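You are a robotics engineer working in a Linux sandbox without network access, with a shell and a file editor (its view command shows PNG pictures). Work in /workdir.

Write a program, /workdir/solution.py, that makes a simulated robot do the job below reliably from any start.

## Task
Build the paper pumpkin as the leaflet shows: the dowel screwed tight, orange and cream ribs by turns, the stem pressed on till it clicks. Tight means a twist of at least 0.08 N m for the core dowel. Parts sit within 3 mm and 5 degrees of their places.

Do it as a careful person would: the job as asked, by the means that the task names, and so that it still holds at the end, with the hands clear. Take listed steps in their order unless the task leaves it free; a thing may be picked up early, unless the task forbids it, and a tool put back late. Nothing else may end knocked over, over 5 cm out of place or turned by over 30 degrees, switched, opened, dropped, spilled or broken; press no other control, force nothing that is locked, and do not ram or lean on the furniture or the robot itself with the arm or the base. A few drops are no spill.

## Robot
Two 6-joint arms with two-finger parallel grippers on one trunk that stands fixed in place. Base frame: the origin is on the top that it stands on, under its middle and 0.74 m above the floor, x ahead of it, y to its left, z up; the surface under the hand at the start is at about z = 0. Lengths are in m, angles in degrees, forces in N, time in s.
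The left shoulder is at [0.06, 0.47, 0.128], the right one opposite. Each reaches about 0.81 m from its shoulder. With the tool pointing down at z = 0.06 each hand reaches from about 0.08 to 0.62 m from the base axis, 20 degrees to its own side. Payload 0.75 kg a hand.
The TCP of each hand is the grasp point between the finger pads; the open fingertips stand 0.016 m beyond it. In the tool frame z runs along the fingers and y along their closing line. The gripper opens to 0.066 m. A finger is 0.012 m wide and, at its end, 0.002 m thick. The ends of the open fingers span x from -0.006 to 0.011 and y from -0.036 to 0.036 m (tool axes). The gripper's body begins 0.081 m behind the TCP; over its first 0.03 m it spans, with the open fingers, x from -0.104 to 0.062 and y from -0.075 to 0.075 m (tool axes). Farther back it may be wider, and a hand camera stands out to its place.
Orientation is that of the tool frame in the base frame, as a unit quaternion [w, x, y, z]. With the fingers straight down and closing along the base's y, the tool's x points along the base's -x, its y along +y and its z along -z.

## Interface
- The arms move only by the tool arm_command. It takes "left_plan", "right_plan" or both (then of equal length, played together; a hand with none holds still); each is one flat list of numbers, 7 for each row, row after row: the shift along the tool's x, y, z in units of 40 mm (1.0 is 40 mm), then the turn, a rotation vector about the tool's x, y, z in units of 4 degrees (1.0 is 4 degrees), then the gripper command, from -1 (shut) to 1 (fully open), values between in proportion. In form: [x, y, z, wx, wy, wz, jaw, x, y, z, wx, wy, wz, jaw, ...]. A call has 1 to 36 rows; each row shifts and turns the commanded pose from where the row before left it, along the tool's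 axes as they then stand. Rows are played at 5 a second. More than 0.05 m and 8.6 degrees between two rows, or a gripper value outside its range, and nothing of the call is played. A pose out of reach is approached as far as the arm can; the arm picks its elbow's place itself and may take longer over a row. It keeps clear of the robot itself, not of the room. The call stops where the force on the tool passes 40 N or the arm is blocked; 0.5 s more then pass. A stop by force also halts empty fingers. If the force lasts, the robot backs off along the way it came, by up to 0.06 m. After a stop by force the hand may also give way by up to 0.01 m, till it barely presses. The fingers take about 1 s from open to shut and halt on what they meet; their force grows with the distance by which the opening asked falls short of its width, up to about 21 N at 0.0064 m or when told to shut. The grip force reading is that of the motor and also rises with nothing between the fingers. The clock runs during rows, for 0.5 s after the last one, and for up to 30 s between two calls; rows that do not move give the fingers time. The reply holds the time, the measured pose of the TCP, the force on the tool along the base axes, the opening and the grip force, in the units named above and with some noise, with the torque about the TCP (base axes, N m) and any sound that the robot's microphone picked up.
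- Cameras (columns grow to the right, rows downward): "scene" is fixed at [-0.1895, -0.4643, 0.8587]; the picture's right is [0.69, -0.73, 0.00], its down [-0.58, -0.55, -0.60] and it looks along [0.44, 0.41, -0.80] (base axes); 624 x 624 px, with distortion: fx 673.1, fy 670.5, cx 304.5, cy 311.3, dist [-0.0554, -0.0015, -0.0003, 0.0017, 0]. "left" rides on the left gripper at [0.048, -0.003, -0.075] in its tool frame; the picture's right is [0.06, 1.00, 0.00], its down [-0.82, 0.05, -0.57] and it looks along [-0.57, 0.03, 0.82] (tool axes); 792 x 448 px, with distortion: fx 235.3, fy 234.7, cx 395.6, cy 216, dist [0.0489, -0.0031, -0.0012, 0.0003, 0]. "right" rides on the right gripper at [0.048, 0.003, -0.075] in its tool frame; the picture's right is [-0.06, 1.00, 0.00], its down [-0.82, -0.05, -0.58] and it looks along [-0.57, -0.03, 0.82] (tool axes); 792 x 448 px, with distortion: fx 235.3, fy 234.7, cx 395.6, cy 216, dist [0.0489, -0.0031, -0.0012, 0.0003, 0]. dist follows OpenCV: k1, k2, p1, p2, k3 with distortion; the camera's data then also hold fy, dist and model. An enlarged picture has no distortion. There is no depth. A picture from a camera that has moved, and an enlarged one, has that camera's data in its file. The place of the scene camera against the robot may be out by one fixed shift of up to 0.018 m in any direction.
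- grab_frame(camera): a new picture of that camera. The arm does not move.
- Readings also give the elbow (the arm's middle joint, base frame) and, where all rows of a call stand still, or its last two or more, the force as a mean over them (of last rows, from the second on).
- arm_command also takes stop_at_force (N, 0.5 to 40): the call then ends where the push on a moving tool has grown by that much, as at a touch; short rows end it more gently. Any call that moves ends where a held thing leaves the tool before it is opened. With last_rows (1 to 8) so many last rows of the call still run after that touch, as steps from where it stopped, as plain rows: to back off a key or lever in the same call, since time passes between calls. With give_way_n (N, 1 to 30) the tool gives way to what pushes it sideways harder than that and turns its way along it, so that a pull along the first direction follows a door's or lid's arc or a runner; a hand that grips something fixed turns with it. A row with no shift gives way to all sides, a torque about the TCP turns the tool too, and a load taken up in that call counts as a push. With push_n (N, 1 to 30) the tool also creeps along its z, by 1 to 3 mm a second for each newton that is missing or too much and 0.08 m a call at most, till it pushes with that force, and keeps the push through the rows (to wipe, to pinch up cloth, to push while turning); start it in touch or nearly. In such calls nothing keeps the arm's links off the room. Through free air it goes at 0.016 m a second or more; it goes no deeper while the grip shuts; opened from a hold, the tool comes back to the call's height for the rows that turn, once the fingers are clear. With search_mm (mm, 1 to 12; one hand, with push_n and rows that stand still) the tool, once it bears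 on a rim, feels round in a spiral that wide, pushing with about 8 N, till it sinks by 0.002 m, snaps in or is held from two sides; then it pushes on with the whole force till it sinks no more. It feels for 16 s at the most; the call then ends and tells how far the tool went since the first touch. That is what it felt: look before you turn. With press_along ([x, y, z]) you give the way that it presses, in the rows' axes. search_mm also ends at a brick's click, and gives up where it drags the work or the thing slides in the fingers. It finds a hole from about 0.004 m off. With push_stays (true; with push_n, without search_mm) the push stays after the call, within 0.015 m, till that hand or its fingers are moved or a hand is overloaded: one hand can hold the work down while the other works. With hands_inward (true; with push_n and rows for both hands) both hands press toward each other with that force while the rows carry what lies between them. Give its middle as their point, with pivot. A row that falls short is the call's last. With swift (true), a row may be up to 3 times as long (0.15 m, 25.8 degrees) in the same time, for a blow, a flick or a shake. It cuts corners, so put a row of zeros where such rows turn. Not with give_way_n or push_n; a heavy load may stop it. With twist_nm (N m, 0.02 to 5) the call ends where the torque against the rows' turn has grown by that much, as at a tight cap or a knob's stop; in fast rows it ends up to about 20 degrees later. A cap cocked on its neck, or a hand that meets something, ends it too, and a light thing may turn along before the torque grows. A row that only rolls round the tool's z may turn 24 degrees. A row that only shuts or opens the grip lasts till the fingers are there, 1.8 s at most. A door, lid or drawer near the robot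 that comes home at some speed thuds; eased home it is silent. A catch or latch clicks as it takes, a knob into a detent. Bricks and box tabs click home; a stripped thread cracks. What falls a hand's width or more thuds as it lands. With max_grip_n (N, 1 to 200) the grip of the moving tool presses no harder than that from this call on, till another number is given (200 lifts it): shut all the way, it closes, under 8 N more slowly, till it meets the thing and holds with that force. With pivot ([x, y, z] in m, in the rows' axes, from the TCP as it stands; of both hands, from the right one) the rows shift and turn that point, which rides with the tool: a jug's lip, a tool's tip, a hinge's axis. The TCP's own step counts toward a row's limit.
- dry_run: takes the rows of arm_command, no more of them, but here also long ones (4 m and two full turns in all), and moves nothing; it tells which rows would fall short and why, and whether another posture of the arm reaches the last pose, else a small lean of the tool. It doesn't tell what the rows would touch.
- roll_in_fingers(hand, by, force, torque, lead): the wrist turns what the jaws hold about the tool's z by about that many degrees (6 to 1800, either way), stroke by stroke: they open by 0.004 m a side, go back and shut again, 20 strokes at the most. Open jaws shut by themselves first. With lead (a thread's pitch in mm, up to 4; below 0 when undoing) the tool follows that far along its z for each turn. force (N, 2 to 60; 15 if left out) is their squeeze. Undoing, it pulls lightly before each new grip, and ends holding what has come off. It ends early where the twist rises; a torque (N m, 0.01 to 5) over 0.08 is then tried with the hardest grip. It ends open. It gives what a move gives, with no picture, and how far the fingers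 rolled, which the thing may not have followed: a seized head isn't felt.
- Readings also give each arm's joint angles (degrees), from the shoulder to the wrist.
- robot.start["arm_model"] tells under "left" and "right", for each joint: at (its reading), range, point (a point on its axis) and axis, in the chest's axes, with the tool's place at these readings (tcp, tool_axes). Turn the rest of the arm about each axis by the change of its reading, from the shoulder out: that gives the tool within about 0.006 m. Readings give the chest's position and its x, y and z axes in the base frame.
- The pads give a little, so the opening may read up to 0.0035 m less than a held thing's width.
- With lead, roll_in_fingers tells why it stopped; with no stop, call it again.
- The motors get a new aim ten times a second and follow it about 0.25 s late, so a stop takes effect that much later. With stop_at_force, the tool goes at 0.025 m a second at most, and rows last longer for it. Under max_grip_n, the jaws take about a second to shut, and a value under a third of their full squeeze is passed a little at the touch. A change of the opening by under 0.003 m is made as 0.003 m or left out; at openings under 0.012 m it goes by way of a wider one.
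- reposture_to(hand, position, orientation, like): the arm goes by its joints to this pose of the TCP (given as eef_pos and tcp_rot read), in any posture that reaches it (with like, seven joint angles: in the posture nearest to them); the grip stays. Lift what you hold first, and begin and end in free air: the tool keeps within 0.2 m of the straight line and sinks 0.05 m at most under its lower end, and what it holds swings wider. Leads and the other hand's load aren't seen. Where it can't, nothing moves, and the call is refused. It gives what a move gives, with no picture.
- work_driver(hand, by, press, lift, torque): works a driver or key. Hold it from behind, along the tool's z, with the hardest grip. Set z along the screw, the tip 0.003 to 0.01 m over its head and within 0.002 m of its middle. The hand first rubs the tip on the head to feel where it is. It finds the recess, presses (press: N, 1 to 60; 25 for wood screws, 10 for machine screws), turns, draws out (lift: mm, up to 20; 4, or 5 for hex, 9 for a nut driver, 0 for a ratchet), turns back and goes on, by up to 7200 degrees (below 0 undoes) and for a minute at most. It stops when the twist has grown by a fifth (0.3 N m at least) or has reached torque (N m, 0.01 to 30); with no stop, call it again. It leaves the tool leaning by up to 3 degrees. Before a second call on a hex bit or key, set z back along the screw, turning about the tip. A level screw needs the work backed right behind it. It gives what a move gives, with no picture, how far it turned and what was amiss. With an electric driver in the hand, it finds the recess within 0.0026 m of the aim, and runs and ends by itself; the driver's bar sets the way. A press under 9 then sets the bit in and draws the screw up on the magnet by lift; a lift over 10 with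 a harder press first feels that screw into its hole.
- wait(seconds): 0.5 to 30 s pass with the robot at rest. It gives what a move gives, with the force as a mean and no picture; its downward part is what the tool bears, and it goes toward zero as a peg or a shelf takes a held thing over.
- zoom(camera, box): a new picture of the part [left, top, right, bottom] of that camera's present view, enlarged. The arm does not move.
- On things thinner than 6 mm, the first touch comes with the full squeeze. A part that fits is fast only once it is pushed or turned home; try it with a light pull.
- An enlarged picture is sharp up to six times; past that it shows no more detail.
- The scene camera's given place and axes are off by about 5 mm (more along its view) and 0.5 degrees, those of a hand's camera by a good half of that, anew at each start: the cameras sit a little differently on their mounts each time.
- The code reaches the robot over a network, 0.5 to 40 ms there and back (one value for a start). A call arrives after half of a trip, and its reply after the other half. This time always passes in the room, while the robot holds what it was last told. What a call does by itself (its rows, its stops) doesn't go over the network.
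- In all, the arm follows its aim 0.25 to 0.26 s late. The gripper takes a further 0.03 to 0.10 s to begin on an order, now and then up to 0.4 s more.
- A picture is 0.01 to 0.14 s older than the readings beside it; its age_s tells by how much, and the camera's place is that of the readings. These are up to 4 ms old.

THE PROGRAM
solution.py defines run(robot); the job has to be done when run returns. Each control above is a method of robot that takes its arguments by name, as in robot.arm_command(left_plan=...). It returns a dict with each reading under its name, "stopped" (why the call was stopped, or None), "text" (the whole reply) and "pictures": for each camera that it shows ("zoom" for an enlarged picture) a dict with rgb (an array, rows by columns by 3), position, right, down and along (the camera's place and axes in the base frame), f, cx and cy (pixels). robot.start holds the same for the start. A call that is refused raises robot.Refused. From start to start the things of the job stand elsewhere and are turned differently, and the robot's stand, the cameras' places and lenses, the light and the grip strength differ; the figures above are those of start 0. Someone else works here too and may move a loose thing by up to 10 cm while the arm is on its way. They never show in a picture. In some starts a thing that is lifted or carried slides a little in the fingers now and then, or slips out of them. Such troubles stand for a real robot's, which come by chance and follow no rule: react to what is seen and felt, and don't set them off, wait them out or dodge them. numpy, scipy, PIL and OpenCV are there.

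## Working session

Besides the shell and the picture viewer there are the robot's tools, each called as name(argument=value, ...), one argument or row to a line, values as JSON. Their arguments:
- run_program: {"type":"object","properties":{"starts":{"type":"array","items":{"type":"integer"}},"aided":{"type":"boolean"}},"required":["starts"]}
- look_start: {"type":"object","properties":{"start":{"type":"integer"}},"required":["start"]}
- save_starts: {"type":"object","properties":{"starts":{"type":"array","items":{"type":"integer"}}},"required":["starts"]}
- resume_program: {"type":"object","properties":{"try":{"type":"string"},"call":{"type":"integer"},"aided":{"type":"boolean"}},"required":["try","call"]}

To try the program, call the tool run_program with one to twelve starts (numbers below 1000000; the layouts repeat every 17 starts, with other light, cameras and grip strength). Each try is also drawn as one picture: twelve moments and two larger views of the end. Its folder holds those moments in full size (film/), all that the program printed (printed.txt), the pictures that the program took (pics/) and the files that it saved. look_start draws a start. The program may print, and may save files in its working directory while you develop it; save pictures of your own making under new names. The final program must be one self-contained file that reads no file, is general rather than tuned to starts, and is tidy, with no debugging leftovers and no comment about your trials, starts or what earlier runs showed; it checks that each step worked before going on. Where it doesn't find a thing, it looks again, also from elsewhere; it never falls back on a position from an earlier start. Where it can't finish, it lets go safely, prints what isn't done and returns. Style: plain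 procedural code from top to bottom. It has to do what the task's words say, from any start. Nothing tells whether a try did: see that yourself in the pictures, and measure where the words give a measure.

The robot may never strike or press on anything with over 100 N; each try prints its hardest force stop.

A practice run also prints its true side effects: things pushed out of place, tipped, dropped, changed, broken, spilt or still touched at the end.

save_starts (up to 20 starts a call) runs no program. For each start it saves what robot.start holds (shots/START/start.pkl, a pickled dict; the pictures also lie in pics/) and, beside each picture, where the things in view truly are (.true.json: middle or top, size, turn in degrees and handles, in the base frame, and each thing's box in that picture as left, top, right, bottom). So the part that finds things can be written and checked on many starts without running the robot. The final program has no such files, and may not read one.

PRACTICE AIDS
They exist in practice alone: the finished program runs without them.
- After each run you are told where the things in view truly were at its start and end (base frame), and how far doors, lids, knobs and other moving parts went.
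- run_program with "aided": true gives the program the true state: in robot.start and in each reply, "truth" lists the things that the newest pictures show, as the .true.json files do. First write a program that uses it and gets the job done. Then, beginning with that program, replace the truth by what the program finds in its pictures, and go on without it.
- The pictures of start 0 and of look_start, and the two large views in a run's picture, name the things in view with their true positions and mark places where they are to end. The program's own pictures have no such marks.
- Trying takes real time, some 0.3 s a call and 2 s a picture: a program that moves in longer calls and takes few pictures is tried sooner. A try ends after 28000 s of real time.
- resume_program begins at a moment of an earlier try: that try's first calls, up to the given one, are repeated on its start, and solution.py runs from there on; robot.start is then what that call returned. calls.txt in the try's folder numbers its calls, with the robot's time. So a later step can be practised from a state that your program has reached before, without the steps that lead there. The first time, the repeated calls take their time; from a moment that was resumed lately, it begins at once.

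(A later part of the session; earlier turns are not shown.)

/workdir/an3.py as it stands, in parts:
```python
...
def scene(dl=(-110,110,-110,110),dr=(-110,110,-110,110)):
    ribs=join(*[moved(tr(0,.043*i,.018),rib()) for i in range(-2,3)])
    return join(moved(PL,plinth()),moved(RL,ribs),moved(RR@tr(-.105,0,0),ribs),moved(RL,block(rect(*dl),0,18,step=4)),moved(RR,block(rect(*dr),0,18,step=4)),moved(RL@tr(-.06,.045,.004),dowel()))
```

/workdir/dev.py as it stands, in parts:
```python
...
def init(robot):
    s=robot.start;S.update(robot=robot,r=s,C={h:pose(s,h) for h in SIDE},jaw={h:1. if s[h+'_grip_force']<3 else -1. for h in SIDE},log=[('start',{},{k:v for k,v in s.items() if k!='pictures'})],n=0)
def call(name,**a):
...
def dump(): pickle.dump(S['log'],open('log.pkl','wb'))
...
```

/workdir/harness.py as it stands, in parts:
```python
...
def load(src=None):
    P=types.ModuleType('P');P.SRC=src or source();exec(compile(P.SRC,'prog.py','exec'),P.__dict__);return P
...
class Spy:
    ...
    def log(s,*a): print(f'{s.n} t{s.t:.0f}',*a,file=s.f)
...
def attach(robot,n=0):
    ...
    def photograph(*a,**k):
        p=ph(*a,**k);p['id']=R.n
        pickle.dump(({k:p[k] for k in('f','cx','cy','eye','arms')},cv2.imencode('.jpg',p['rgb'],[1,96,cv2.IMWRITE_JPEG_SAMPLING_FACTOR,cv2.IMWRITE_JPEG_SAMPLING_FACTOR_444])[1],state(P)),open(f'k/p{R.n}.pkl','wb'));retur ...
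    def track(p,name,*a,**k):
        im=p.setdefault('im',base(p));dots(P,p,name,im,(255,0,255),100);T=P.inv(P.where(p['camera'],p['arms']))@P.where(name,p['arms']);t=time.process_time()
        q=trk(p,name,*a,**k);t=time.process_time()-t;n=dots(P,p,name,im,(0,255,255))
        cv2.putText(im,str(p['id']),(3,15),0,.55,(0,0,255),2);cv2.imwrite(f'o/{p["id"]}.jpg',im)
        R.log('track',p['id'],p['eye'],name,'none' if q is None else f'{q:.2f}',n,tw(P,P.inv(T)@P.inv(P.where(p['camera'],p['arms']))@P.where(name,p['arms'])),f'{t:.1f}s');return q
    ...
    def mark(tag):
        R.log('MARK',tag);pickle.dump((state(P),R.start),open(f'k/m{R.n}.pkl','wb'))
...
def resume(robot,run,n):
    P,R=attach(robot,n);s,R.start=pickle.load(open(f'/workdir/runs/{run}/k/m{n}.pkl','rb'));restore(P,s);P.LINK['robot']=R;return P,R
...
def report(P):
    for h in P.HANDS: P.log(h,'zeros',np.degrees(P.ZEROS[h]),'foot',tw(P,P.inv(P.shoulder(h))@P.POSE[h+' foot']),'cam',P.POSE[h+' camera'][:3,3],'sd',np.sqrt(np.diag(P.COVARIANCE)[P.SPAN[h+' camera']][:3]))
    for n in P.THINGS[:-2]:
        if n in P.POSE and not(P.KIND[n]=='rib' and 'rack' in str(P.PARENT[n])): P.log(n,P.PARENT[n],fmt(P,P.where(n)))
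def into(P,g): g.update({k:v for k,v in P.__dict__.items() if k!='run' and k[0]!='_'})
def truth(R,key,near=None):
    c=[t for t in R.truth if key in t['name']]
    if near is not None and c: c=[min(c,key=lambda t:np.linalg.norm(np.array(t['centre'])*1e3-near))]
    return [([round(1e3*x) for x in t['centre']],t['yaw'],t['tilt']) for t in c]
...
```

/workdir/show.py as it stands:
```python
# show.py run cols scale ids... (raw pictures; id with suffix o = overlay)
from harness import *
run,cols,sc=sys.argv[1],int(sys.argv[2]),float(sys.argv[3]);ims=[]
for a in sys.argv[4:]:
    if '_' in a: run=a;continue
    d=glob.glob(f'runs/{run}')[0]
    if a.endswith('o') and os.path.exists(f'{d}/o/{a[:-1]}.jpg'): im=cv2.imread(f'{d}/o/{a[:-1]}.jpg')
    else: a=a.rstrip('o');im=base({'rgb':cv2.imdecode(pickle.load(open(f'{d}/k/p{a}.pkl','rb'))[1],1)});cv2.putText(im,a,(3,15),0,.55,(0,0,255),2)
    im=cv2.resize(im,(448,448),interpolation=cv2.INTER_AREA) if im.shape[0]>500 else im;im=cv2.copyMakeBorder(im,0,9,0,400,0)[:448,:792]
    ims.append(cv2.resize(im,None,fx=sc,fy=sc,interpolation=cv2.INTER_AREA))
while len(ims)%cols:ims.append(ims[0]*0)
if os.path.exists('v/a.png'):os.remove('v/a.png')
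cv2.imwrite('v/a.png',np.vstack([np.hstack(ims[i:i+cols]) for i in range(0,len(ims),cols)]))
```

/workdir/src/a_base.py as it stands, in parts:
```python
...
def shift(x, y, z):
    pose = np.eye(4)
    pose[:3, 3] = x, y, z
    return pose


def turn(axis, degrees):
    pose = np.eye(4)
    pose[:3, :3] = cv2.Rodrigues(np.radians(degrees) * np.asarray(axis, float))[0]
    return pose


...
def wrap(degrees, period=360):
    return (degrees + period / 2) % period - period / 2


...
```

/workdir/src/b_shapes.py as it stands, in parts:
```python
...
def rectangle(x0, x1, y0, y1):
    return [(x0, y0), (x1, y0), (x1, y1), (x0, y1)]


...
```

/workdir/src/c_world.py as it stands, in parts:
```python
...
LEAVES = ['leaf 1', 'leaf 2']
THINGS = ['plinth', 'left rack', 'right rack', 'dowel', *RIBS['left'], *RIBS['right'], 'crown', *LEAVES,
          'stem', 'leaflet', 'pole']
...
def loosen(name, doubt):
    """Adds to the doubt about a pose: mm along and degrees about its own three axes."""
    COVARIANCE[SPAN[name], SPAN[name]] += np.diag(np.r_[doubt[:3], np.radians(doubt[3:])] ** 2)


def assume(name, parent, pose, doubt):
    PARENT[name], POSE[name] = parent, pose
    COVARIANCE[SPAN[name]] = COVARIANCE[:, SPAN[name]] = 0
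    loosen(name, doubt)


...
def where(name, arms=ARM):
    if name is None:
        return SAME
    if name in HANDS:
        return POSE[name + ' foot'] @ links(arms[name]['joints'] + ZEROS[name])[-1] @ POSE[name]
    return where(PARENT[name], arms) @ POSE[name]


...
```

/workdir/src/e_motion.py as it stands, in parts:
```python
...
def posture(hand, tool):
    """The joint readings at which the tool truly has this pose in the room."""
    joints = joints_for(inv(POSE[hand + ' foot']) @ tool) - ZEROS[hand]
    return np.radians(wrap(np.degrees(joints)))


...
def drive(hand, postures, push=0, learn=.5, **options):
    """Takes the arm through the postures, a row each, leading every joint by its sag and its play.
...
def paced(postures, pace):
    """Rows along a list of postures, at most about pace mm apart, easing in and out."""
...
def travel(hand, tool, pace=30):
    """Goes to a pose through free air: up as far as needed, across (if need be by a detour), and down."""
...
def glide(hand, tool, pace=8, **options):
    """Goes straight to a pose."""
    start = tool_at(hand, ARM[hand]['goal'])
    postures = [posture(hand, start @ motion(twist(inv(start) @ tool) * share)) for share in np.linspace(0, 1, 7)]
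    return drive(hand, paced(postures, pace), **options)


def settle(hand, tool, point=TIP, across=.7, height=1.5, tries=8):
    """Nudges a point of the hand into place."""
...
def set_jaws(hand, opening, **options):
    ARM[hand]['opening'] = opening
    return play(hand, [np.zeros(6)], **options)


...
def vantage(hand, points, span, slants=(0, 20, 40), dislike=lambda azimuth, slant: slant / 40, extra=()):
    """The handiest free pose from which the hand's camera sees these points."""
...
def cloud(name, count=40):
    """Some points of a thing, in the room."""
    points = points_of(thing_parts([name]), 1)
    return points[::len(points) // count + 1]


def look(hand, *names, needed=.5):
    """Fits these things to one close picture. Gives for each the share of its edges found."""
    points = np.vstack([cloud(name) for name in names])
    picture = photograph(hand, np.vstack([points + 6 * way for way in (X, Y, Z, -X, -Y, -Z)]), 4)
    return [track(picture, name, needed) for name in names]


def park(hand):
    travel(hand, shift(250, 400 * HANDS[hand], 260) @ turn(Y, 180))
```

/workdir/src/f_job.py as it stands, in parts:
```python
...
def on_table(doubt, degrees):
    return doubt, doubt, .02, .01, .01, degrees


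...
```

resume_program(
  try="029_start0",
  call=154,
  aided=true,
)

```text
start 0: the program ran to its end; ended at 445 s after 222 calls; force stops 0; side effects: none; picture: runs/031_start0/film.png
truly, at the start (base frame, m): pumpkin plinth middle [0.384, -0.026, 0.016], turned -70.0 degrees; orange pumpkin rib middle [0.274, 0.162, 0.062], turned -89.0 degrees; cream pumpkin rib middle [0.317, -0.248, 0.062], turned -90.0 degrees; orange pumpkin rib middle [0.317, 0.163, 0.062], turned -89.0 degrees; cream pumpkin rib middle [0.36, -0.248, 0.062], turned -90.0 degrees; orange pumpkin rib middle [0.36, 0.164, 0.062], turned -89.0 degrees; cream pumpkin rib middle [0.403, -0.248, 0.062], turned -90.0 degrees; orange pumpkin rib middle [0.403, 0.165, 0.062], turned -89.0 degrees; cream pumpkin rib middle [0.446, -0.248, 0.062], turned -90.0 degrees; orange pumpkin rib middle [0.446, 0.166, 0.062], turned -89.0 degrees; cream pumpkin rib middle [0.489, -0.249, 0.062], turned -90.0 degrees; pumpkin crown middle [0.229, 0.055, 0.004], turned -142.0 degrees; pumpkin leaf middle [0.216, -0.343, 0.002], turned -9.0 degrees; pumpkin leaf middle [0.402, -0.353, 0.022], turned -90.0 degrees; core dowel middle [0.402, 0.277, 0.07], turned 91.0 degrees; pumpkin stem middle [0.495, -0.436, 0.01], turned 177.0 degrees
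truly, at the end (base frame, m): pumpkin plinth middle [0.233, -0.005, 0.016], turned -83.0 degrees; orange pumpkin rib middle [0.274, 0.162, 0.062], turned -89.0 degrees; cream pumpkin rib middle [0.317, -0.248, 0.062], turned -90.0 degrees; orange pumpkin rib middle [0.317, 0.163, 0.062], turned -89.0 degrees; cream pumpkin rib middle [0.36, -0.248, 0.062], turned -90.0 degrees; orange pumpkin rib middle [0.36, 0.164, 0.062], turned -89.0 degrees; cream pumpkin rib middle [0.403, -0.248, 0.062], turned -90.0 degrees; orange pumpkin rib middle [0.403, 0.165, 0.062], turned -89.0 degrees; cream pumpkin rib middle [0.446, -0.248, 0.062], turned -90.0 degrees; orange pumpkin rib middle [0.446, 0.166, 0.062], turned -89.0 degrees; cream pumpkin rib middle [0.489, -0.249, 0.062], turned -90.0 degrees; pumpkin crown middle [0.206, 0.079, 0.004], turned 180.0 degrees; pumpkin leaf middle [0.216, -0.343, 0.002], turned -9.0 degrees; pumpkin leaf middle [0.402, -0.353, 0.022], turned -90.0 degrees; core dowel middle [0.233, -0.005, 0.086], turned 149.0 degrees; pumpkin stem middle [0.495, -0.436, 0.01], turned 177.0 degrees
```

```bash
cd /workdir && cat runs/031_start*/log.txt | grep -v track | cut -c1-590 | sed 's/  */ /g;s/np.float64//g'
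```

```text
158 t267 [([234, -3, 86], 148.0, 0)] [([234, -3, 16], -83.0, 0)]
188 t291 -1 10 0.6:-0.04/-128 1.2:-0.09/-128 2:-0.09/-128 4:-0.09/-128 8:-0.07/-128 12:-0.11/-128 16:-0.15/-128 [-0.9 3.3 10.2]
191 t293 [([236, -5, 86], 149.0, 0)] [([236, -5, 16], -83.0, 0)]
241 t334 1 10 0.6:0.03/-128 1.2:0.02/-128 2:0.06/-128 4:0.07/-129 8:0.13/-128 12:0.12/-128 16:0.06/-128 20:0.09/-128 24:0.11/-128 28:0.13/-128 32:0.14/-128 [ 3.5 -6.9 11.6]
244 t336 [([233, -5, 86], 148.0, 0)] [([233, -5, 16], -84.0, 0)]
278 t364 -1 10 0.6:-0.05/-128 1.2:-0.14/-128 2:-0.13/-128 4:-0.12/-128 8:-0.08/-128 12:-0.08/-128 16:-0.15/-128 [ 1.2 -2.6 8.7]
281 t366 [([234, -5, 86], 150.0, 0)] [([234, -5, 16], -82.0, 0)]
335 t411 1 16 0.6:-0.04/-128 1.2:0.02/-128 2:0.04/-128 4:0.05/-128 8:0.10/-129 12:0.09/-129 16:0.08/-128 20:0.06/-128 24:0.13/-128 28:0.15/-128 32:0.13/-128 [ 6.5 -12. 14.8]
338 t413 [([230, -6, 86], 148.0, 0)] [([230, -6, 16], -84.0, 0)]
373 t443 -1 16 0.6:-0.02/-128 1.2:-0.05/-128 2:-0.03/-129 4:-0.09/-129 8:-0.07/-129 12:-0.11/-128 16:-0.03/-128 [ 3.2 -11. 17.9]
376 t445 [([233, -5, 86], 149.0, 0)] [([233, -5, 16], -83.0, 0)]
```

```bash
cd /workdir && cat > solution.py <<'E'
import sys;sys.path.insert(0,'/workdir')
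from harness import *
def run(robot):
    P,R=resume(robot,'029_start0',139);into(P,globals());np.set_printoptions(precision=2)
    h='left';n='dowel'
    def roll(deg,step,push=0,**k):
        q=ARM[h]['goal'];return drive(h,[q+np.radians([0,0,0,0,0,a]) for a in np.linspace(0,deg,int(abs(deg)/step+.01)+1)[1:]],push,0,**k)
    def see():
        loosen('plinth',on_table(2,8));look('scene','plinth',n);log(truth(R,'dowel'),truth(R,'plinth'),wrap(truth(R,'dowel')[0][1]-truth(R,'plinth')[0][1]))
    def pose(a,x=0): return shift(*where('plinth')[:2,3],20+72+16)@turn(Z,a)@turn(X,180)@shift(-x,0,0)
    a0=min(range(0,360,5),key=lambda y:abs(np.degrees(posture(h,pose(y))[5])+100))
    set_jaws(h,30);assume(n,'plinth',shift(0,0,20),(.1,.1,1,.1,.1,0));roll(-140,8);glide(h,pose(a0));see()
    for t,deg in((.06,250),(.08,60),(.1,60),(.13,60),(.16,60),(.2,60),(.25,60),(.32,60)):
        q=posture(h,pose(a0,1.5));drive(h,paced([ARM[h]['goal'],q],8));settle(h,pose(a0,1.5),across=1);set_jaws(h,0,max_grip_n=200);drive(h,[q],8,0)
        try: roll(deg,3,8,twist_nm=t)
        except Trouble as e: pass
        log(t,R.last['left_ft_torque'],ARM[h]['force'],np.degrees(ARM[h]['joints'][5]-q[5]));set_jaws(h,30);see()
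E
```

```text
(no output)
```

resume_program(
  try="029_start0",
  call=139,
  aided=true,
)

```text
start 0: the program ran to its end; ended at 367 s after 85 calls; force stops 0; side effects: none; picture: runs/032_start0/film.png
truly, at the start (base frame, m): pumpkin plinth middle [0.384, -0.026, 0.016], turned -70.0 degrees; orange pumpkin rib middle [0.274, 0.162, 0.062], turned -89.0 degrees; cream pumpkin rib middle [0.317, -0.248, 0.062], turned -90.0 degrees; orange pumpkin rib middle [0.317, 0.163, 0.062], turned -89.0 degrees; cream pumpkin rib middle [0.36, -0.248, 0.062], turned -90.0 degrees; orange pumpkin rib middle [0.36, 0.164, 0.062], turned -89.0 degrees; cream pumpkin rib middle [0.403, -0.248, 0.062], turned -90.0 degrees; orange pumpkin rib middle [0.403, 0.165, 0.062], turned -89.0 degrees; cream pumpkin rib middle [0.446, -0.248, 0.062], turned -90.0 degrees; orange pumpkin rib middle [0.446, 0.166, 0.062], turned -89.0 degrees; cream pumpkin rib middle [0.489, -0.249, 0.062], turned -90.0 degrees; pumpkin crown middle [0.229, 0.055, 0.004], turned -142.0 degrees; pumpkin leaf middle [0.216, -0.343, 0.002], turned -9.0 degrees; pumpkin leaf middle [0.402, -0.353, 0.022], turned -90.0 degrees; core dowel middle [0.402, 0.277, 0.07], turned 91.0 degrees; pumpkin stem middle [0.495, -0.436, 0.01], turned 177.0 degrees
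truly, at the end (base frame, m): pumpkin plinth middle [0.227, 0.006, 0.016], turned -80.0 degrees; orange pumpkin rib middle [0.274, 0.162, 0.062], turned -89.0 degrees; cream pumpkin rib middle [0.317, -0.248, 0.062], turned -90.0 degrees; orange pumpkin rib middle [0.317, 0.163, 0.062], turned -89.0 degrees; cream pumpkin rib middle [0.36, -0.248, 0.062], turned -90.0 degrees; orange pumpkin rib middle [0.36, 0.164, 0.062], turned -89.0 degrees; cream pumpkin rib middle [0.403, -0.248, 0.062], turned -90.0 degrees; orange pumpkin rib middle [0.403, 0.165, 0.062], turned -89.0 degrees; cream pumpkin rib middle [0.446, -0.248, 0.062], turned -90.0 degrees; orange pumpkin rib middle [0.446, 0.166, 0.062], turned -89.0 degrees; cream pumpkin rib middle [0.489, -0.249, 0.062], turned -90.0 degrees; pumpkin crown middle [0.202, 0.087, 0.004], turned -175.0 degrees; pumpkin leaf middle [0.216, -0.343, 0.002], turned -9.0 degrees; pumpkin leaf middle [0.402, -0.353, 0.022], turned -90.0 degrees; core dowel middle [0.227, 0.006, 0.086], turned 152.0 degrees; pumpkin stem middle [0.495, -0.436, 0.01], turned 177.0 degrees
```

```bash
cd /workdir && cat runs/032_start*/log.txt | grep -v track | cut -c1-590 | sed 's/  */ /g;s/np.float64//g'
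```

```text
143 t242 [([235, -4, 87], -21.0, 0)] [([235, -4, 16], -75.0, 0)] 54.0
156 t271 TEXT arm_command stopped in row 26 (left hand): the torque grew by the amount asked; the commanded pose is now the measured one
156 t271 0.06 [0.04, 0.14, -0.14] [ 0.1 -2.6 2. ] 179.91027143545602
158 t272 [([235, -3, 86], 168.0, 0)] [([235, -3, 16], -76.0, 0)] -116.0
167 t285 TEXT arm_command stopped in row 4 (left hand): the torque grew by the amount asked; the commanded pose is now the measured one
167 t285 0.08 [-0.06, 0.07, -0.1] [-0.1 0.8 -0.4] 1.5502939273897152
169 t286 [([235, -3, 86], 166.0, 0)] [([235, -3, 16], -74.0, 0)] -120.0
178 t295 TEXT arm_command stopped in row 4 (left hand): the torque grew by the amount asked; the commanded pose is now the measured one
178 t295 0.1 [0.0, 0.12, -0.14] [-0.2 -0.9 -0.1] 2.5206008592355387
180 t296 [([234, -1, 86], 164.0, 0)] [([234, -1, 16], -74.0, 0)] -122.0
186 t306 TEXT arm_command stopped in row 10 (left hand): the torque grew by the amount asked; the commanded pose is now the measured one
186 t306 0.13 [0.22, 0.16, -0.14] [ 1.2 -4.4 3.7] 24.83470406598601
188 t307 [([233, 0, 86], 163.0, 0)] [([233, 0, 16], -75.0, 0)] -122.0
194 t319 0.16 [-0.02, -0.06, 0.14] [-0.4 -0.5 6.8] 59.46395899412271
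196 t320 [([231, 1, 86], 159.0, 0)] [([231, 1, 16], -76.0, 0)] -125.0
202 t334 0.2 [0.12, 0.06, 0.14] [ 1.1 -2.9 8.4] 59.15023699773601
204 t335 [([229, 3, 86], 155.0, 0)] [([229, 3, 16], -77.0, 0)] -128.0
208 t347 0.25 [-0.02, 0.05, 0.18] [-0.1 -2. 6.1] 59.057969121588506
210 t348 [([227, 6, 86], 152.0, 0)] [([227, 6, 16], -80.0, 0)] -128.0
222 t366 0.32 [0.19, 0.06, 0.07] [ 3.2 -8. 15.6] 59.571452431001745
224 t367 [([227, 6, 86], 152.0, 0)] [([227, 6, 16], -80.0, 0)] -128.0
```

```bash
cd /workdir
ls runs/012_start0/k | tr '\n' ' '; ls runs/013_start3/k | tr '\n' ' '; ls shots; python show.py 013_start3 2 .9 46 48 013_start6 46 48
```

```text
m120.pkl m43.pkl p100.pkl p101.pkl p103.pkl p104.pkl p106.pkl p107.pkl p11.pkl p110.pkl p111.pkl p113.pkl p114.pkl p116.pkl p117.pkl p119.pkl p120.pkl p13.pkl p15.pkl p17.pkl p19.pkl p21.pkl p24.pkl p26.pkl p28.pkl p3.pkl p30.pkl p32.pkl p34.pkl p36.pkl p38.pkl p40.pkl p42.pkl p45.pkl p46.pkl p48.pkl p49.pkl p5.pkl p51.pkl p52.pkl p54.pkl p55.pkl p58.pkl p59.pkl p61.pkl p62.pkl p64.pkl p65.pkl p67.pkl p68.pkl p7.pkl p71.pkl p72.pkl p74.pkl p75.pkl p78.pkl p79.pkl p81.pkl p82.pkl p84.pkl p85.pkl p87.pkl p88.pkl p9.pkl p90.pkl p91.pkl p93.pkl p94.pkl p97.pkl p98.pkl 0
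1
10
11
12
13
14
15
16
2
3
4
5
6
7
8
9Traceback (most recent call last):
  File "/workdir/show.py", line 8, in <module>
    else: a=a.rstrip('o');im=base({'rgb':cv2.imdecode(pickle.load(open(f'{d}/k/p{a}.pkl','rb'))[1],1)});cv2.putText(im,a,(3,15),0,.55,(0,0,255),2)
                                                                  ~~~~^^^^^^^^^^^^^^^^^^^^^^^^
FileNotFoundError: [Errno 2] No such file or directory: 'runs/013_start3/k/p46.pkl'
```

View /workdir/v/a.png

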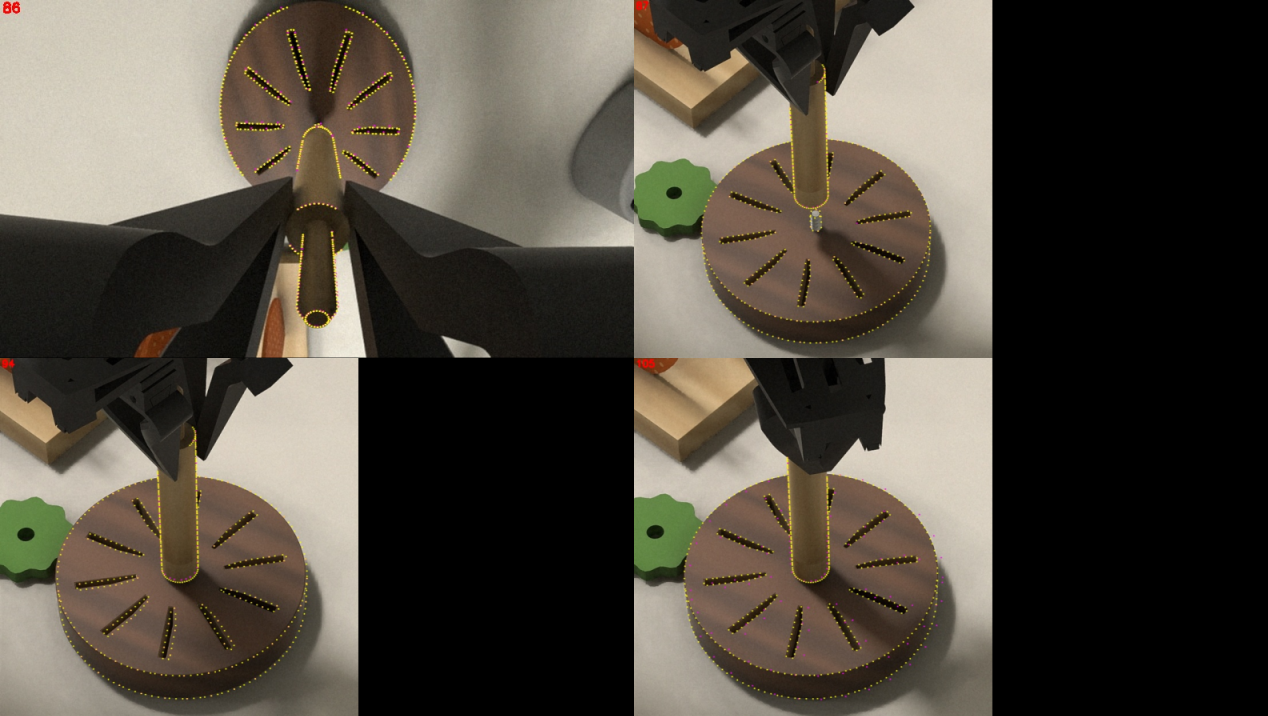

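```bash
cd /workdir && sed -i "s/^run,cols,sc=/os.system('rm -f v\/a.png');run,cols,sc=/" show.py && python show.py 012_start0 3 .62 59 62 72 75 85 88 98 101 104 013_start2 46 48 50
```

```text
(no output)
```

View /workdir/v/a.png

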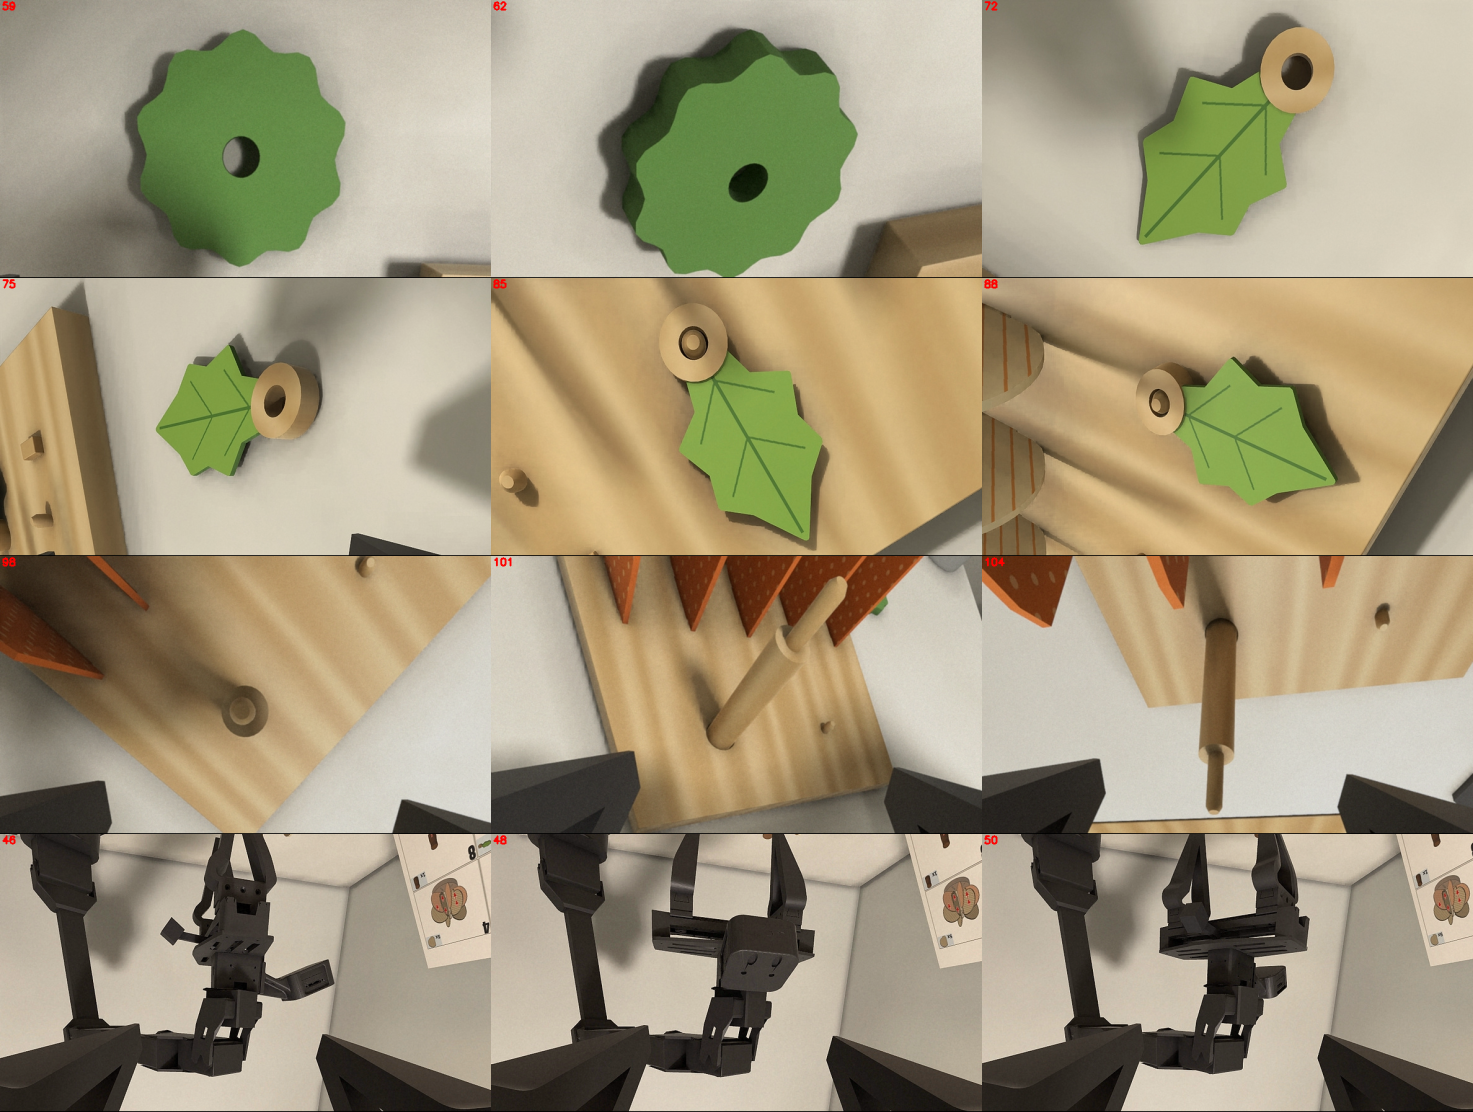

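```bash
cd /workdir && python show.py 012_start0 3 .62 110 111 114 117 120 012_start12 $(ls runs/012_start12/k | grep p | tr -d 'pkl.' | sort -n | tail -4 | head -1)
```

```text
(no output)
```

View /workdir/v/a.png

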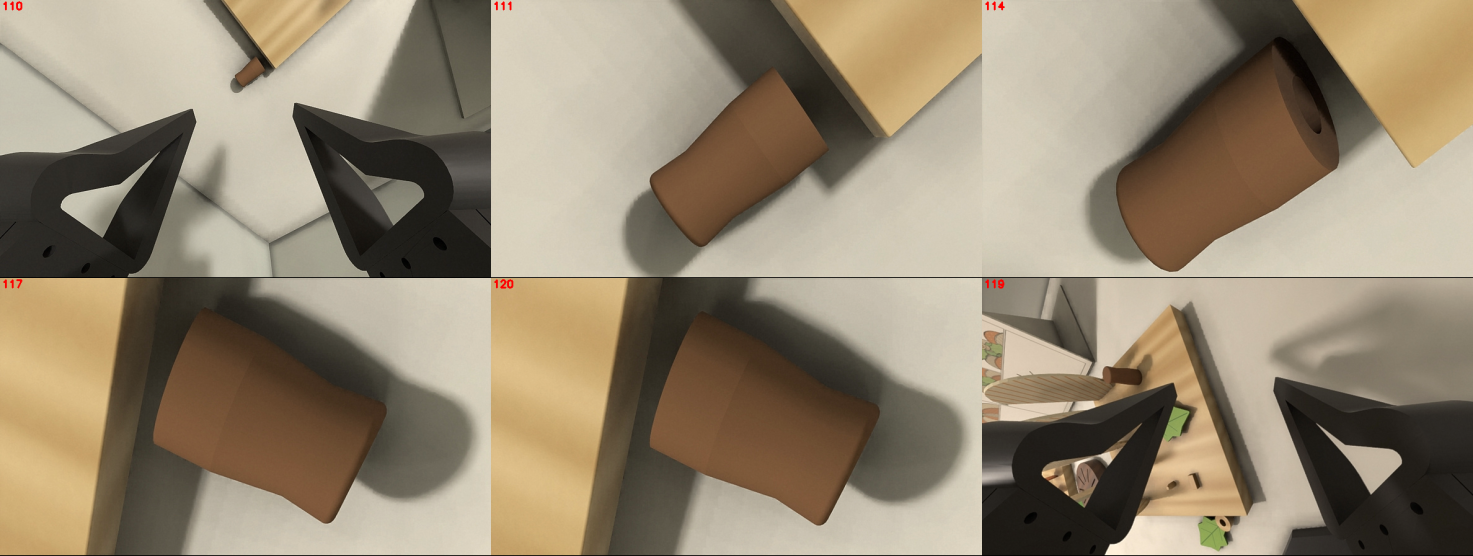

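```bash
cd /workdir && ls shots/0 shots/0/pics 2>/dev/null | tr '\n' ' '; python - <<'E'
import json,glob
for n in (0,2,5):
    f=glob.glob(f'/workdir/shots/{n}/**/*scene.true.json',recursive=True)[0];d=json.load(open(f));d=d if isinstance(d,list) else d.get('things',d)
    print([ (t['name'][8:],t['size']) for t in d if 'leaf' in t['name'] or 'stem' in t['name']])
E
cat > solution.py <<'E'
import sys;sys.path.insert(0,'/workdir')
from harness import *
def run(robot):
    P,R=attach(robot);into(P,globals())
    P.run(R);LINK['floor']=0
    for n in('plinth','left rack','plinth'): P.track(P.photograph('scene',cloud(n),25),n)
    P.photograph('scene');mark('cal');report(P);log(R.last['pictures']['zoom']['rgb'].shape)
    for h in HANDS:
        set_jaws(h,0);set_jaws(h,0);log('grip',R.last[h+'_grip_force']);set_jaws(h,66)
        for x,y in ((230,400),(450,380),(430,100),(200,120)):
            pts=np.array([(a,b,10) for a,b in rectangle(x-130,x+130,y*HANDS[h]-150,y*HANDS[h]+150)],float)
            travel(h,vantage(h,pts,380),40);P.photograph(h,pts);pickle.dump(R.truth,open(f'k/t{R.n}.pkl','wb'))
        park(h)
E
```

```text
shots/0: pics start.pkl  shots/0/pics: 000_left.json 000_left.png 000_left.true.json 000_right.json 000_right.png 000_right.true.json 000_scene.json 000_scene.png 000_scene.true.json [('leaf', [0.077, 0.04, 0.008]), ('leaf', [0.077, 0.04, 0.008]), ('stem', [0.02, 0.02, 0.034])]
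[('leaf', [0.077, 0.04, 0.008]), ('leaf', [0.077, 0.04, 0.008]), ('stem', [0.02, 0.02, 0.034])]
[('leaf', [0.077, 0.04, 0.008]), ('leaf', [0.077, 0.04, 0.008]), ('stem', [0.02, 0.02, 0.034])]
```

run_program(
  starts=[1,3,9,12,7],
  aided=true,
)

```text
start 1: the program crashed; ended at 78 s after 41 calls; force stops 0; side effects: none; picture: runs/033_start1/film.png
truly, at the start (base frame, m): pumpkin plinth middle [0.309, -0.056, 0.016], turned -103.0 degrees; orange pumpkin rib middle [0.237, 0.142, 0.062], turned -88.0 degrees; cream pumpkin rib middle [0.221, -0.268, 0.062], turned -81.0 degrees; orange pumpkin rib middle [0.28, 0.144, 0.062], turned -88.0 degrees; cream pumpkin rib middle [0.264, -0.261, 0.062], turned -81.0 degrees; orange pumpkin rib middle [0.323, 0.145, 0.062], turned -88.0 degrees; cream pumpkin rib middle [0.306, -0.254, 0.062], turned -81.0 degrees; orange pumpkin rib middle [0.366, 0.146, 0.062], turned -88.0 degrees; cream pumpkin rib middle [0.349, -0.248, 0.062], turned -81.0 degrees; orange pumpkin rib middle [0.409, 0.148, 0.062], turned -88.0 degrees; cream pumpkin rib middle [0.391, -0.241, 0.062], turned -81.0 degrees; pumpkin crown middle [0.24, 0.311, 0.018], turned -3.0 degrees; pumpkin leaf middle [0.245, -0.444, 0.014], turned -83.0 degrees; pumpkin leaf middle [0.322, -0.358, 0.022], turned -81.0 degrees; core dowel middle [0.364, 0.259, 0.07], turned 92.0 degrees; pumpkin stem middle [0.482, -0.39, 0.017], turned 81.0 degrees
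truly, at the end (base frame, m): pumpkin plinth middle [0.309, -0.056, 0.016], turned -103.0 degrees; orange pumpkin rib middle [0.237, 0.142, 0.062], turned -88.0 degrees; cream pumpkin rib middle [0.221, -0.268, 0.062], turned -81.0 degrees; orange pumpkin rib middle [0.28, 0.144, 0.062], turned -88.0 degrees; cream pumpkin rib middle [0.264, -0.261, 0.062], turned -81.0 degrees; orange pumpkin rib middle [0.323, 0.145, 0.062], turned -88.0 degrees; cream pumpkin rib middle [0.306, -0.254, 0.062], turned -81.0 degrees; orange pumpkin rib middle [0.366, 0.146, 0.062], turned -88.0 degrees; cream pumpkin rib middle [0.349, -0.248, 0.062], turned -81.0 degrees; orange pumpkin rib middle [0.409, 0.148, 0.062], turned -88.0 degrees; cream pumpkin rib middle [0.391, -0.241, 0.062], turned -81.0 degrees; pumpkin crown middle [0.24, 0.311, 0.018], turned -3.0 degrees; pumpkin leaf middle [0.245, -0.444, 0.014], turned -83.0 degrees; pumpkin leaf middle [0.322, -0.358, 0.022], turned -81.0 degrees; core dowel middle [0.364, 0.259, 0.07], turned 92.0 degrees; pumpkin stem middle [0.482, -0.39, 0.017], turned 81.0 degrees
Traceback (most recent call last):
  File "solution.py", line 5, in run
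    P.run(R);LINK['floor']=0
    ~~~~~^^^
  File "prog.py", line 908, in run
    calibrate(hand)
    ~~~~~~~~~^^^^^^
  File "prog.py", line 863, in calibrate
    travel(hand, telling_view(hand, known, min(1, .15 + .25 * good)), 40)
    ~~~~~~^^^^^^^^^^^^^^^^^^^^^^^^^^^^^^^^^^^^^^^^^^^^^^^^^^^^^^^^^^^^^^^
  File "prog.py", line 719, in travel
    drive(hand, paced([ARM[hand]['goal']] + best[1], pace) + best[1][-1:], learn=.7)
    ~~~~~^^^^^^^^^^^^^^^^^^^^^^^^^^^^^^^^^^^^^^^^^^^^^^^^^^^^^^^^^^^^^^^^^^^^^^^^^^^
  File "prog.py", line 643, in drive
    reply = play(hand, steps, **options)
  File "prog.py", line 618, in play
    raise Trouble(f'the {hand} arm {reply["stopped"]}')
P.Trouble: the right arm stopped in row 14 (right hand): the arm was blocked; the commanded pose is now the measured one

start 3: the program ran to its end; ended at 146 s after 79 calls; force stops 0; side effects: none; picture: runs/033_start3/film.png
truly, at the start (base frame, m): pumpkin plinth middle [0.28, -0.028, 0.016], turned -66.0 degrees; orange pumpkin rib middle [0.237, 0.158, 0.062], turned -90.0 degrees; cream pumpkin rib middle [0.237, -0.248, 0.062], turned -90.0 degrees; orange pumpkin rib middle [0.28, 0.158, 0.062], turned -90.0 degrees; cream pumpkin rib middle [0.28, -0.248, 0.062], turned -90.0 degrees; orange pumpkin rib middle [0.323, 0.158, 0.062], turned -90.0 degrees; cream pumpkin rib middle [0.323, -0.248, 0.062], turned -90.0 degrees; orange pumpkin rib middle [0.366, 0.158, 0.062], turned -90.0 degrees; cream pumpkin rib middle [0.366, -0.248, 0.062], turned -90.0 degrees; orange pumpkin rib middle [0.409, 0.158, 0.062], turned -90.0 degrees; cream pumpkin rib middle [0.409, -0.248, 0.062], turned -90.0 degrees; pumpkin crown middle [0.402, 0.326, 0.018], turned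 22.0 degrees; pumpkin leaf middle [0.205, -0.38, 0.014], turned -53.0 degrees; pumpkin leaf middle [0.323, -0.353, 0.022], turned -90.0 degrees; core dowel middle [0.368, 0.27, 0.07], turned 90.0 degrees; pumpkin stem middle [0.396, -0.428, 0.017], turned 126.0 degrees
truly, at the end (base frame, m): pumpkin plinth middle [0.28, -0.028, 0.016], turned -66.0 degrees; orange pumpkin rib middle [0.237, 0.158, 0.062], turned -90.0 degrees; cream pumpkin rib middle [0.237, -0.248, 0.062], turned -90.0 degrees; orange pumpkin rib middle [0.28, 0.158, 0.062], turned -90.0 degrees; cream pumpkin rib middle [0.28, -0.248, 0.062], turned -90.0 degrees; orange pumpkin rib middle [0.323, 0.158, 0.062], turned -90.0 degrees; cream pumpkin rib middle [0.323, -0.248, 0.062], turned -90.0 degrees; orange pumpkin rib middle [0.366, 0.158, 0.062], turned -90.0 degrees; cream pumpkin rib middle [0.366, -0.248, 0.062], turned -90.0 degrees; orange pumpkin rib middle [0.409, 0.158, 0.062], turned -90.0 degrees; cream pumpkin rib middle [0.409, -0.248, 0.062], turned -90.0 degrees; pumpkin crown middle [0.402, 0.326, 0.018], turned 22.0 degrees; pumpkin leaf middle [0.205, -0.38, 0.014], turned -53.0 degrees; pumpkin leaf middle [0.323, -0.353, 0.022], turned -90.0 degrees; core dowel middle [0.368, 0.27, 0.07], turned 90.0 degrees; pumpkin stem middle [0.396, -0.428, 0.017], turned 126.0 degrees

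start 9: the program ran to its end; ended at 160 s after 93 calls; force stops 0; side effects: none; picture: runs/033_start9/film.png
truly, at the start (base frame, m): pumpkin plinth middle [0.343, -0.044, 0.016], turned -88.0 degrees; orange pumpkin rib middle [0.287, 0.158, 0.062], turned -90.0 degrees; cream pumpkin rib middle [0.26, -0.259, 0.062], turned -84.0 degrees; orange pumpkin rib middle [0.33, 0.158, 0.062], turned -90.0 degrees; cream pumpkin rib middle [0.302, -0.255, 0.062], turned -84.0 degrees; orange pumpkin rib middle [0.373, 0.158, 0.062], turned -90.0 degrees; cream pumpkin rib middle [0.345, -0.25, 0.062], turned -84.0 degrees; orange pumpkin rib middle [0.416, 0.158, 0.062], turned -90.0 degrees; cream pumpkin rib middle [0.388, -0.245, 0.062], turned -84.0 degrees; orange pumpkin rib middle [0.459, 0.158, 0.062], turned -90.0 degrees; cream pumpkin rib middle [0.431, -0.241, 0.062], turned -84.0 degrees; pumpkin crown middle [0.449, 0.065, 0.004], turned 97.0 degrees; pumpkin leaf middle [0.244, -0.448, 0.011], turned -132.0 degrees; pumpkin leaf middle [0.356, -0.354, 0.022], turned -84.0 degrees; core dowel middle [0.418, 0.27, 0.07], turned 90.0 degrees; pumpkin stem middle [0.49, -0.407, 0.01], turned -114.0 degrees
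truly, at the end (base frame, m): pumpkin plinth middle [0.343, -0.044, 0.016], turned -88.0 degrees; orange pumpkin rib middle [0.287, 0.158, 0.062], turned -90.0 degrees; cream pumpkin rib middle [0.26, -0.259, 0.062], turned -84.0 degrees; orange pumpkin rib middle [0.33, 0.158, 0.062], turned -90.0 degrees; cream pumpkin rib middle [0.302, -0.255, 0.062], turned -84.0 degrees; orange pumpkin rib middle [0.373, 0.158, 0.062], turned -90.0 degrees; cream pumpkin rib middle [0.345, -0.25, 0.062], turned -84.0 degrees; orange pumpkin rib middle [0.416, 0.158, 0.062], turned -90.0 degrees; cream pumpkin rib middle [0.388, -0.245, 0.062], turned -84.0 degrees; orange pumpkin rib middle [0.459, 0.158, 0.062], turned -90.0 degrees; cream pumpkin rib middle [0.431, -0.241, 0.062], turned -84.0 degrees; pumpkin crown middle [0.449, 0.065, 0.004], turned 97.0 degrees; pumpkin leaf middle [0.244, -0.448, 0.011], turned -132.0 degrees; pumpkin leaf middle [0.356, -0.354, 0.022], turned -84.0 degrees; core dowel middle [0.418, 0.27, 0.07], turned 90.0 degrees; pumpkin stem middle [0.49, -0.407, 0.01], turned -114.0 degrees

start 12: the program ran to its end; ended at 139 s after 75 calls; force stops 0; side effects: none; picture: runs/033_start12/film.png
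truly, at the start (base frame, m): pumpkin plinth middle [0.292, -0.06, 0.016], turned -73.0 degrees; orange pumpkin rib middle [0.214, 0.174, 0.062], turned -106.0 degrees; cream pumpkin rib middle [0.238, -0.245, 0.062], turned -98.0 degrees; orange pumpkin rib middle [0.255, 0.162, 0.062], turned -106.0 degrees; cream pumpkin rib middle [0.28, -0.251, 0.062], turned -98.0 degrees; orange pumpkin rib middle [0.296, 0.151, 0.062], turned -106.0 degrees; cream pumpkin rib middle [0.323, -0.257, 0.062], turned -98.0 degrees; orange pumpkin rib middle [0.338, 0.139, 0.062], turned -106.0 degrees; cream pumpkin rib middle [0.365, -0.263, 0.062], turned -98.0 degrees; orange pumpkin rib middle [0.379, 0.128, 0.062], turned -106.0 degrees; cream pumpkin rib middle [0.408, -0.269, 0.062], turned -98.0 degrees; pumpkin crown middle [0.273, 0.066, 0.004], turned -160.0 degrees; pumpkin leaf middle [0.171, -0.334, 0.002], turned 114.0 degrees; pumpkin leaf middle [0.308, -0.361, 0.022], turned -98.0 degrees; core dowel middle [0.37, 0.247, 0.07], turned 74.0 degrees; pumpkin stem middle [0.383, -0.341, 0.035], turned -119.0 degrees
truly, at the end (base frame, m): pumpkin plinth middle [0.292, -0.06, 0.016], turned -73.0 degrees; orange pumpkin rib middle [0.214, 0.174, 0.062], turned -106.0 degrees; cream pumpkin rib middle [0.238, -0.245, 0.062], turned -98.0 degrees; orange pumpkin rib middle [0.255, 0.162, 0.062], turned -106.0 degrees; cream pumpkin rib middle [0.28, -0.251, 0.062], turned -98.0 degrees; orange pumpkin rib middle [0.296, 0.151, 0.062], turned -106.0 degrees; cream pumpkin rib middle [0.323, -0.257, 0.062], turned -98.0 degrees; orange pumpkin rib middle [0.338, 0.139, 0.062], turned -106.0 degrees; cream pumpkin rib middle [0.365, -0.263, 0.062], turned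 -98.0 degrees; orange pumpkin rib middle [0.379, 0.128, 0.062], turned -106.0 degrees; cream pumpkin rib middle [0.408, -0.269, 0.062], turned -98.0 degrees; pumpkin crown middle [0.273, 0.066, 0.004], turned -160.0 degrees; pumpkin leaf middle [0.171, -0.334, 0.002], turned 114.0 degrees; pumpkin leaf middle [0.308, -0.361, 0.022], turned -98.0 degrees; core dowel middle [0.37, 0.247, 0.07], turned 74.0 degrees; pumpkin stem middle [0.383, -0.341, 0.035], turned -119.0 degrees

start 7: the program ran to its end; ended at 140 s after 81 calls; force stops 0; side effects: none; picture: runs/033_start7/film.png
truly, at the start (base frame, m): pumpkin plinth middle [0.283, -0.025, 0.016], turned -104.0 degrees; orange pumpkin rib middle [0.217, 0.144, 0.062], turned -80.0 degrees; cream pumpkin rib middle [0.21, -0.258, 0.062], turned -87.0 degrees; orange pumpkin rib middle [0.259, 0.151, 0.062], turned -80.0 degrees; cream pumpkin rib middle [0.253, -0.256, 0.062], turned -87.0 degrees; orange pumpkin rib middle [0.301, 0.159, 0.062], turned -80.0 degrees; cream pumpkin rib middle [0.296, -0.254, 0.062], turned -87.0 degrees; orange pumpkin rib middle [0.344, 0.166, 0.062], turned -80.0 degrees; cream pumpkin rib middle [0.339, -0.252, 0.062], turned -87.0 degrees; orange pumpkin rib middle [0.386, 0.174, 0.062], turned -80.0 degrees; cream pumpkin rib middle [0.382, -0.25, 0.062], turned -87.0 degrees; pumpkin crown middle [0.201, 0.319, 0.015], turned -21.0 degrees; pumpkin leaf middle [0.222, -0.368, 0.022], turned 176.0 degrees; pumpkin leaf middle [0.301, -0.359, 0.022], turned -87.0 degrees; core dowel middle [0.326, 0.277, 0.07], turned 100.0 degrees; pumpkin stem middle [0.359, -0.454, 0.017], turned -114.0 degrees
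truly, at the end (base frame, m): pumpkin plinth middle [0.283, -0.025, 0.016], turned -104.0 degrees; orange pumpkin rib middle [0.217, 0.144, 0.062], turned -80.0 degrees; cream pumpkin rib middle [0.21, -0.258, 0.062], turned -87.0 degrees; orange pumpkin rib middle [0.259, 0.151, 0.062], turned -80.0 degrees; cream pumpkin rib middle [0.253, -0.256, 0.062], turned -87.0 degrees; orange pumpkin rib middle [0.301, 0.159, 0.062], turned -80.0 degrees; cream pumpkin rib middle [0.296, -0.254, 0.062], turned -87.0 degrees; orange pumpkin rib middle [0.344, 0.166, 0.062], turned -80.0 degrees; cream pumpkin rib middle [0.339, -0.252, 0.062], turned -87.0 degrees; orange pumpkin rib middle [0.386, 0.174, 0.062], turned -80.0 degrees; cream pumpkin rib middle [0.382, -0.25, 0.062], turned -87.0 degrees; pumpkin crown middle [0.201, 0.319, 0.015], turned -21.0 degrees; pumpkin leaf middle [0.222, -0.368, 0.022], turned 176.0 degrees; pumpkin leaf middle [0.301, -0.359, 0.022], turned -87.0 degrees; core dowel middle [0.326, 0.277, 0.07], turned 100.0 degrees; pumpkin stem middle [0.359, -0.454, 0.017], turned -114.0 degrees
```

```bash
cd /workdir; grep -h 'grip\|scene\|TEXT\|MARK' runs/033_start*/log.txt | cut -c1-100 | sed 's/  */ /g' | cut -d'[' -f1 | paste - - - - - -; ls runs/033_start1/k/t* | tr '\n' ' '
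```

```text
41 t78 TEXT arm_command the right upper arm leant on something, up to 29 N / stops so far: 1 / stopp	37 t83 TEXT arm_command the right upper arm leant on something, up to 39 N / hardest press of base, 	39 t88 TEXT arm_command the right upper arm leant on something, up to 41 N / hardest press of base, 	41 t92 TEXT arm_command hardest press of base, trunk or arm so far: 41 N	43 t97 TEXT arm_command hardest press of base, trunk or arm so far: 41 N	45 t100 TEXT arm_command hardest press of base, trunk or arm so far: 41 N
47 t104 TEXT arm_command hardest press of base, trunk or arm so far: 41 N	48 t104 track 48 scene plinth 0.96 400 	49 t104 track 49 scene left rack 0.93 348 	50 t104 track 50 scene plinth 0.96 399 	51 t104 MARK cal	52 t106 TEXT arm_command hardest press of base, trunk or arm so far: 41 N
53 t107 TEXT arm_command hardest press of base, trunk or arm so far: 41 N	53 t107 grip 22.2	54 t109 TEXT arm_command hardest press of base, trunk or arm so far: 41 N	55 t110 TEXT arm_command hardest press of base, trunk or arm so far: 41 N	57 t114 TEXT arm_command hardest press of base, trunk or arm so far: 41 N	59 t116 TEXT arm_command hardest press of base, trunk or arm so far: 41 N
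61 t119 TEXT arm_command hardest press of base, trunk or arm so far: 41 N	63 t122 TEXT arm_command hardest press of base, trunk or arm so far: 41 N	64 t124 TEXT arm_command hardest press of base, trunk or arm so far: 41 N	65 t124 TEXT arm_command hardest press of base, trunk or arm so far: 41 N	65 t124 grip 21.2	66 t126 TEXT arm_command hardest press of base, trunk or arm so far: 41 N
67 t128 TEXT arm_command hardest press of base, trunk or arm so far: 41 N	69 t131 TEXT arm_command hardest press of base, trunk or arm so far: 41 N	71 t133 TEXT arm_command hardest press of base, trunk or arm so far: 41 N	73 t136 TEXT arm_command hardest press of base, trunk or arm so far: 41 N	75 t139 TEXT arm_command hardest press of base, trunk or arm so far: 41 N	52 t111 track 52 scene plinth 0.95 400 
53 t111 track 53 scene left rack 0.90 181 	54 t111 track 54 scene plinth 0.96 400 	55 t111 MARK cal	57 t114 grip 26.0	69 t131 grip 23.2	54 t104 track 54 scene plinth 0.92 400 
55 t104 track 55 scene left rack 0.88 307 	56 t104 track 56 scene plinth 0.94 400 	57 t104 MARK cal	59 t107 grip 16.5	71 t125 grip 16.7	66 t125 track 66 scene plinth none 15 
67 t125 track 67 scene left rack 0.98 166 	68 t125 track 68 scene plinth none 0 	69 t125 MARK cal	71 t128 grip 19.7	83 t145 grip 19.5	ls: cannot access 'runs/033_start1/k/t*': No such file or directory
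```

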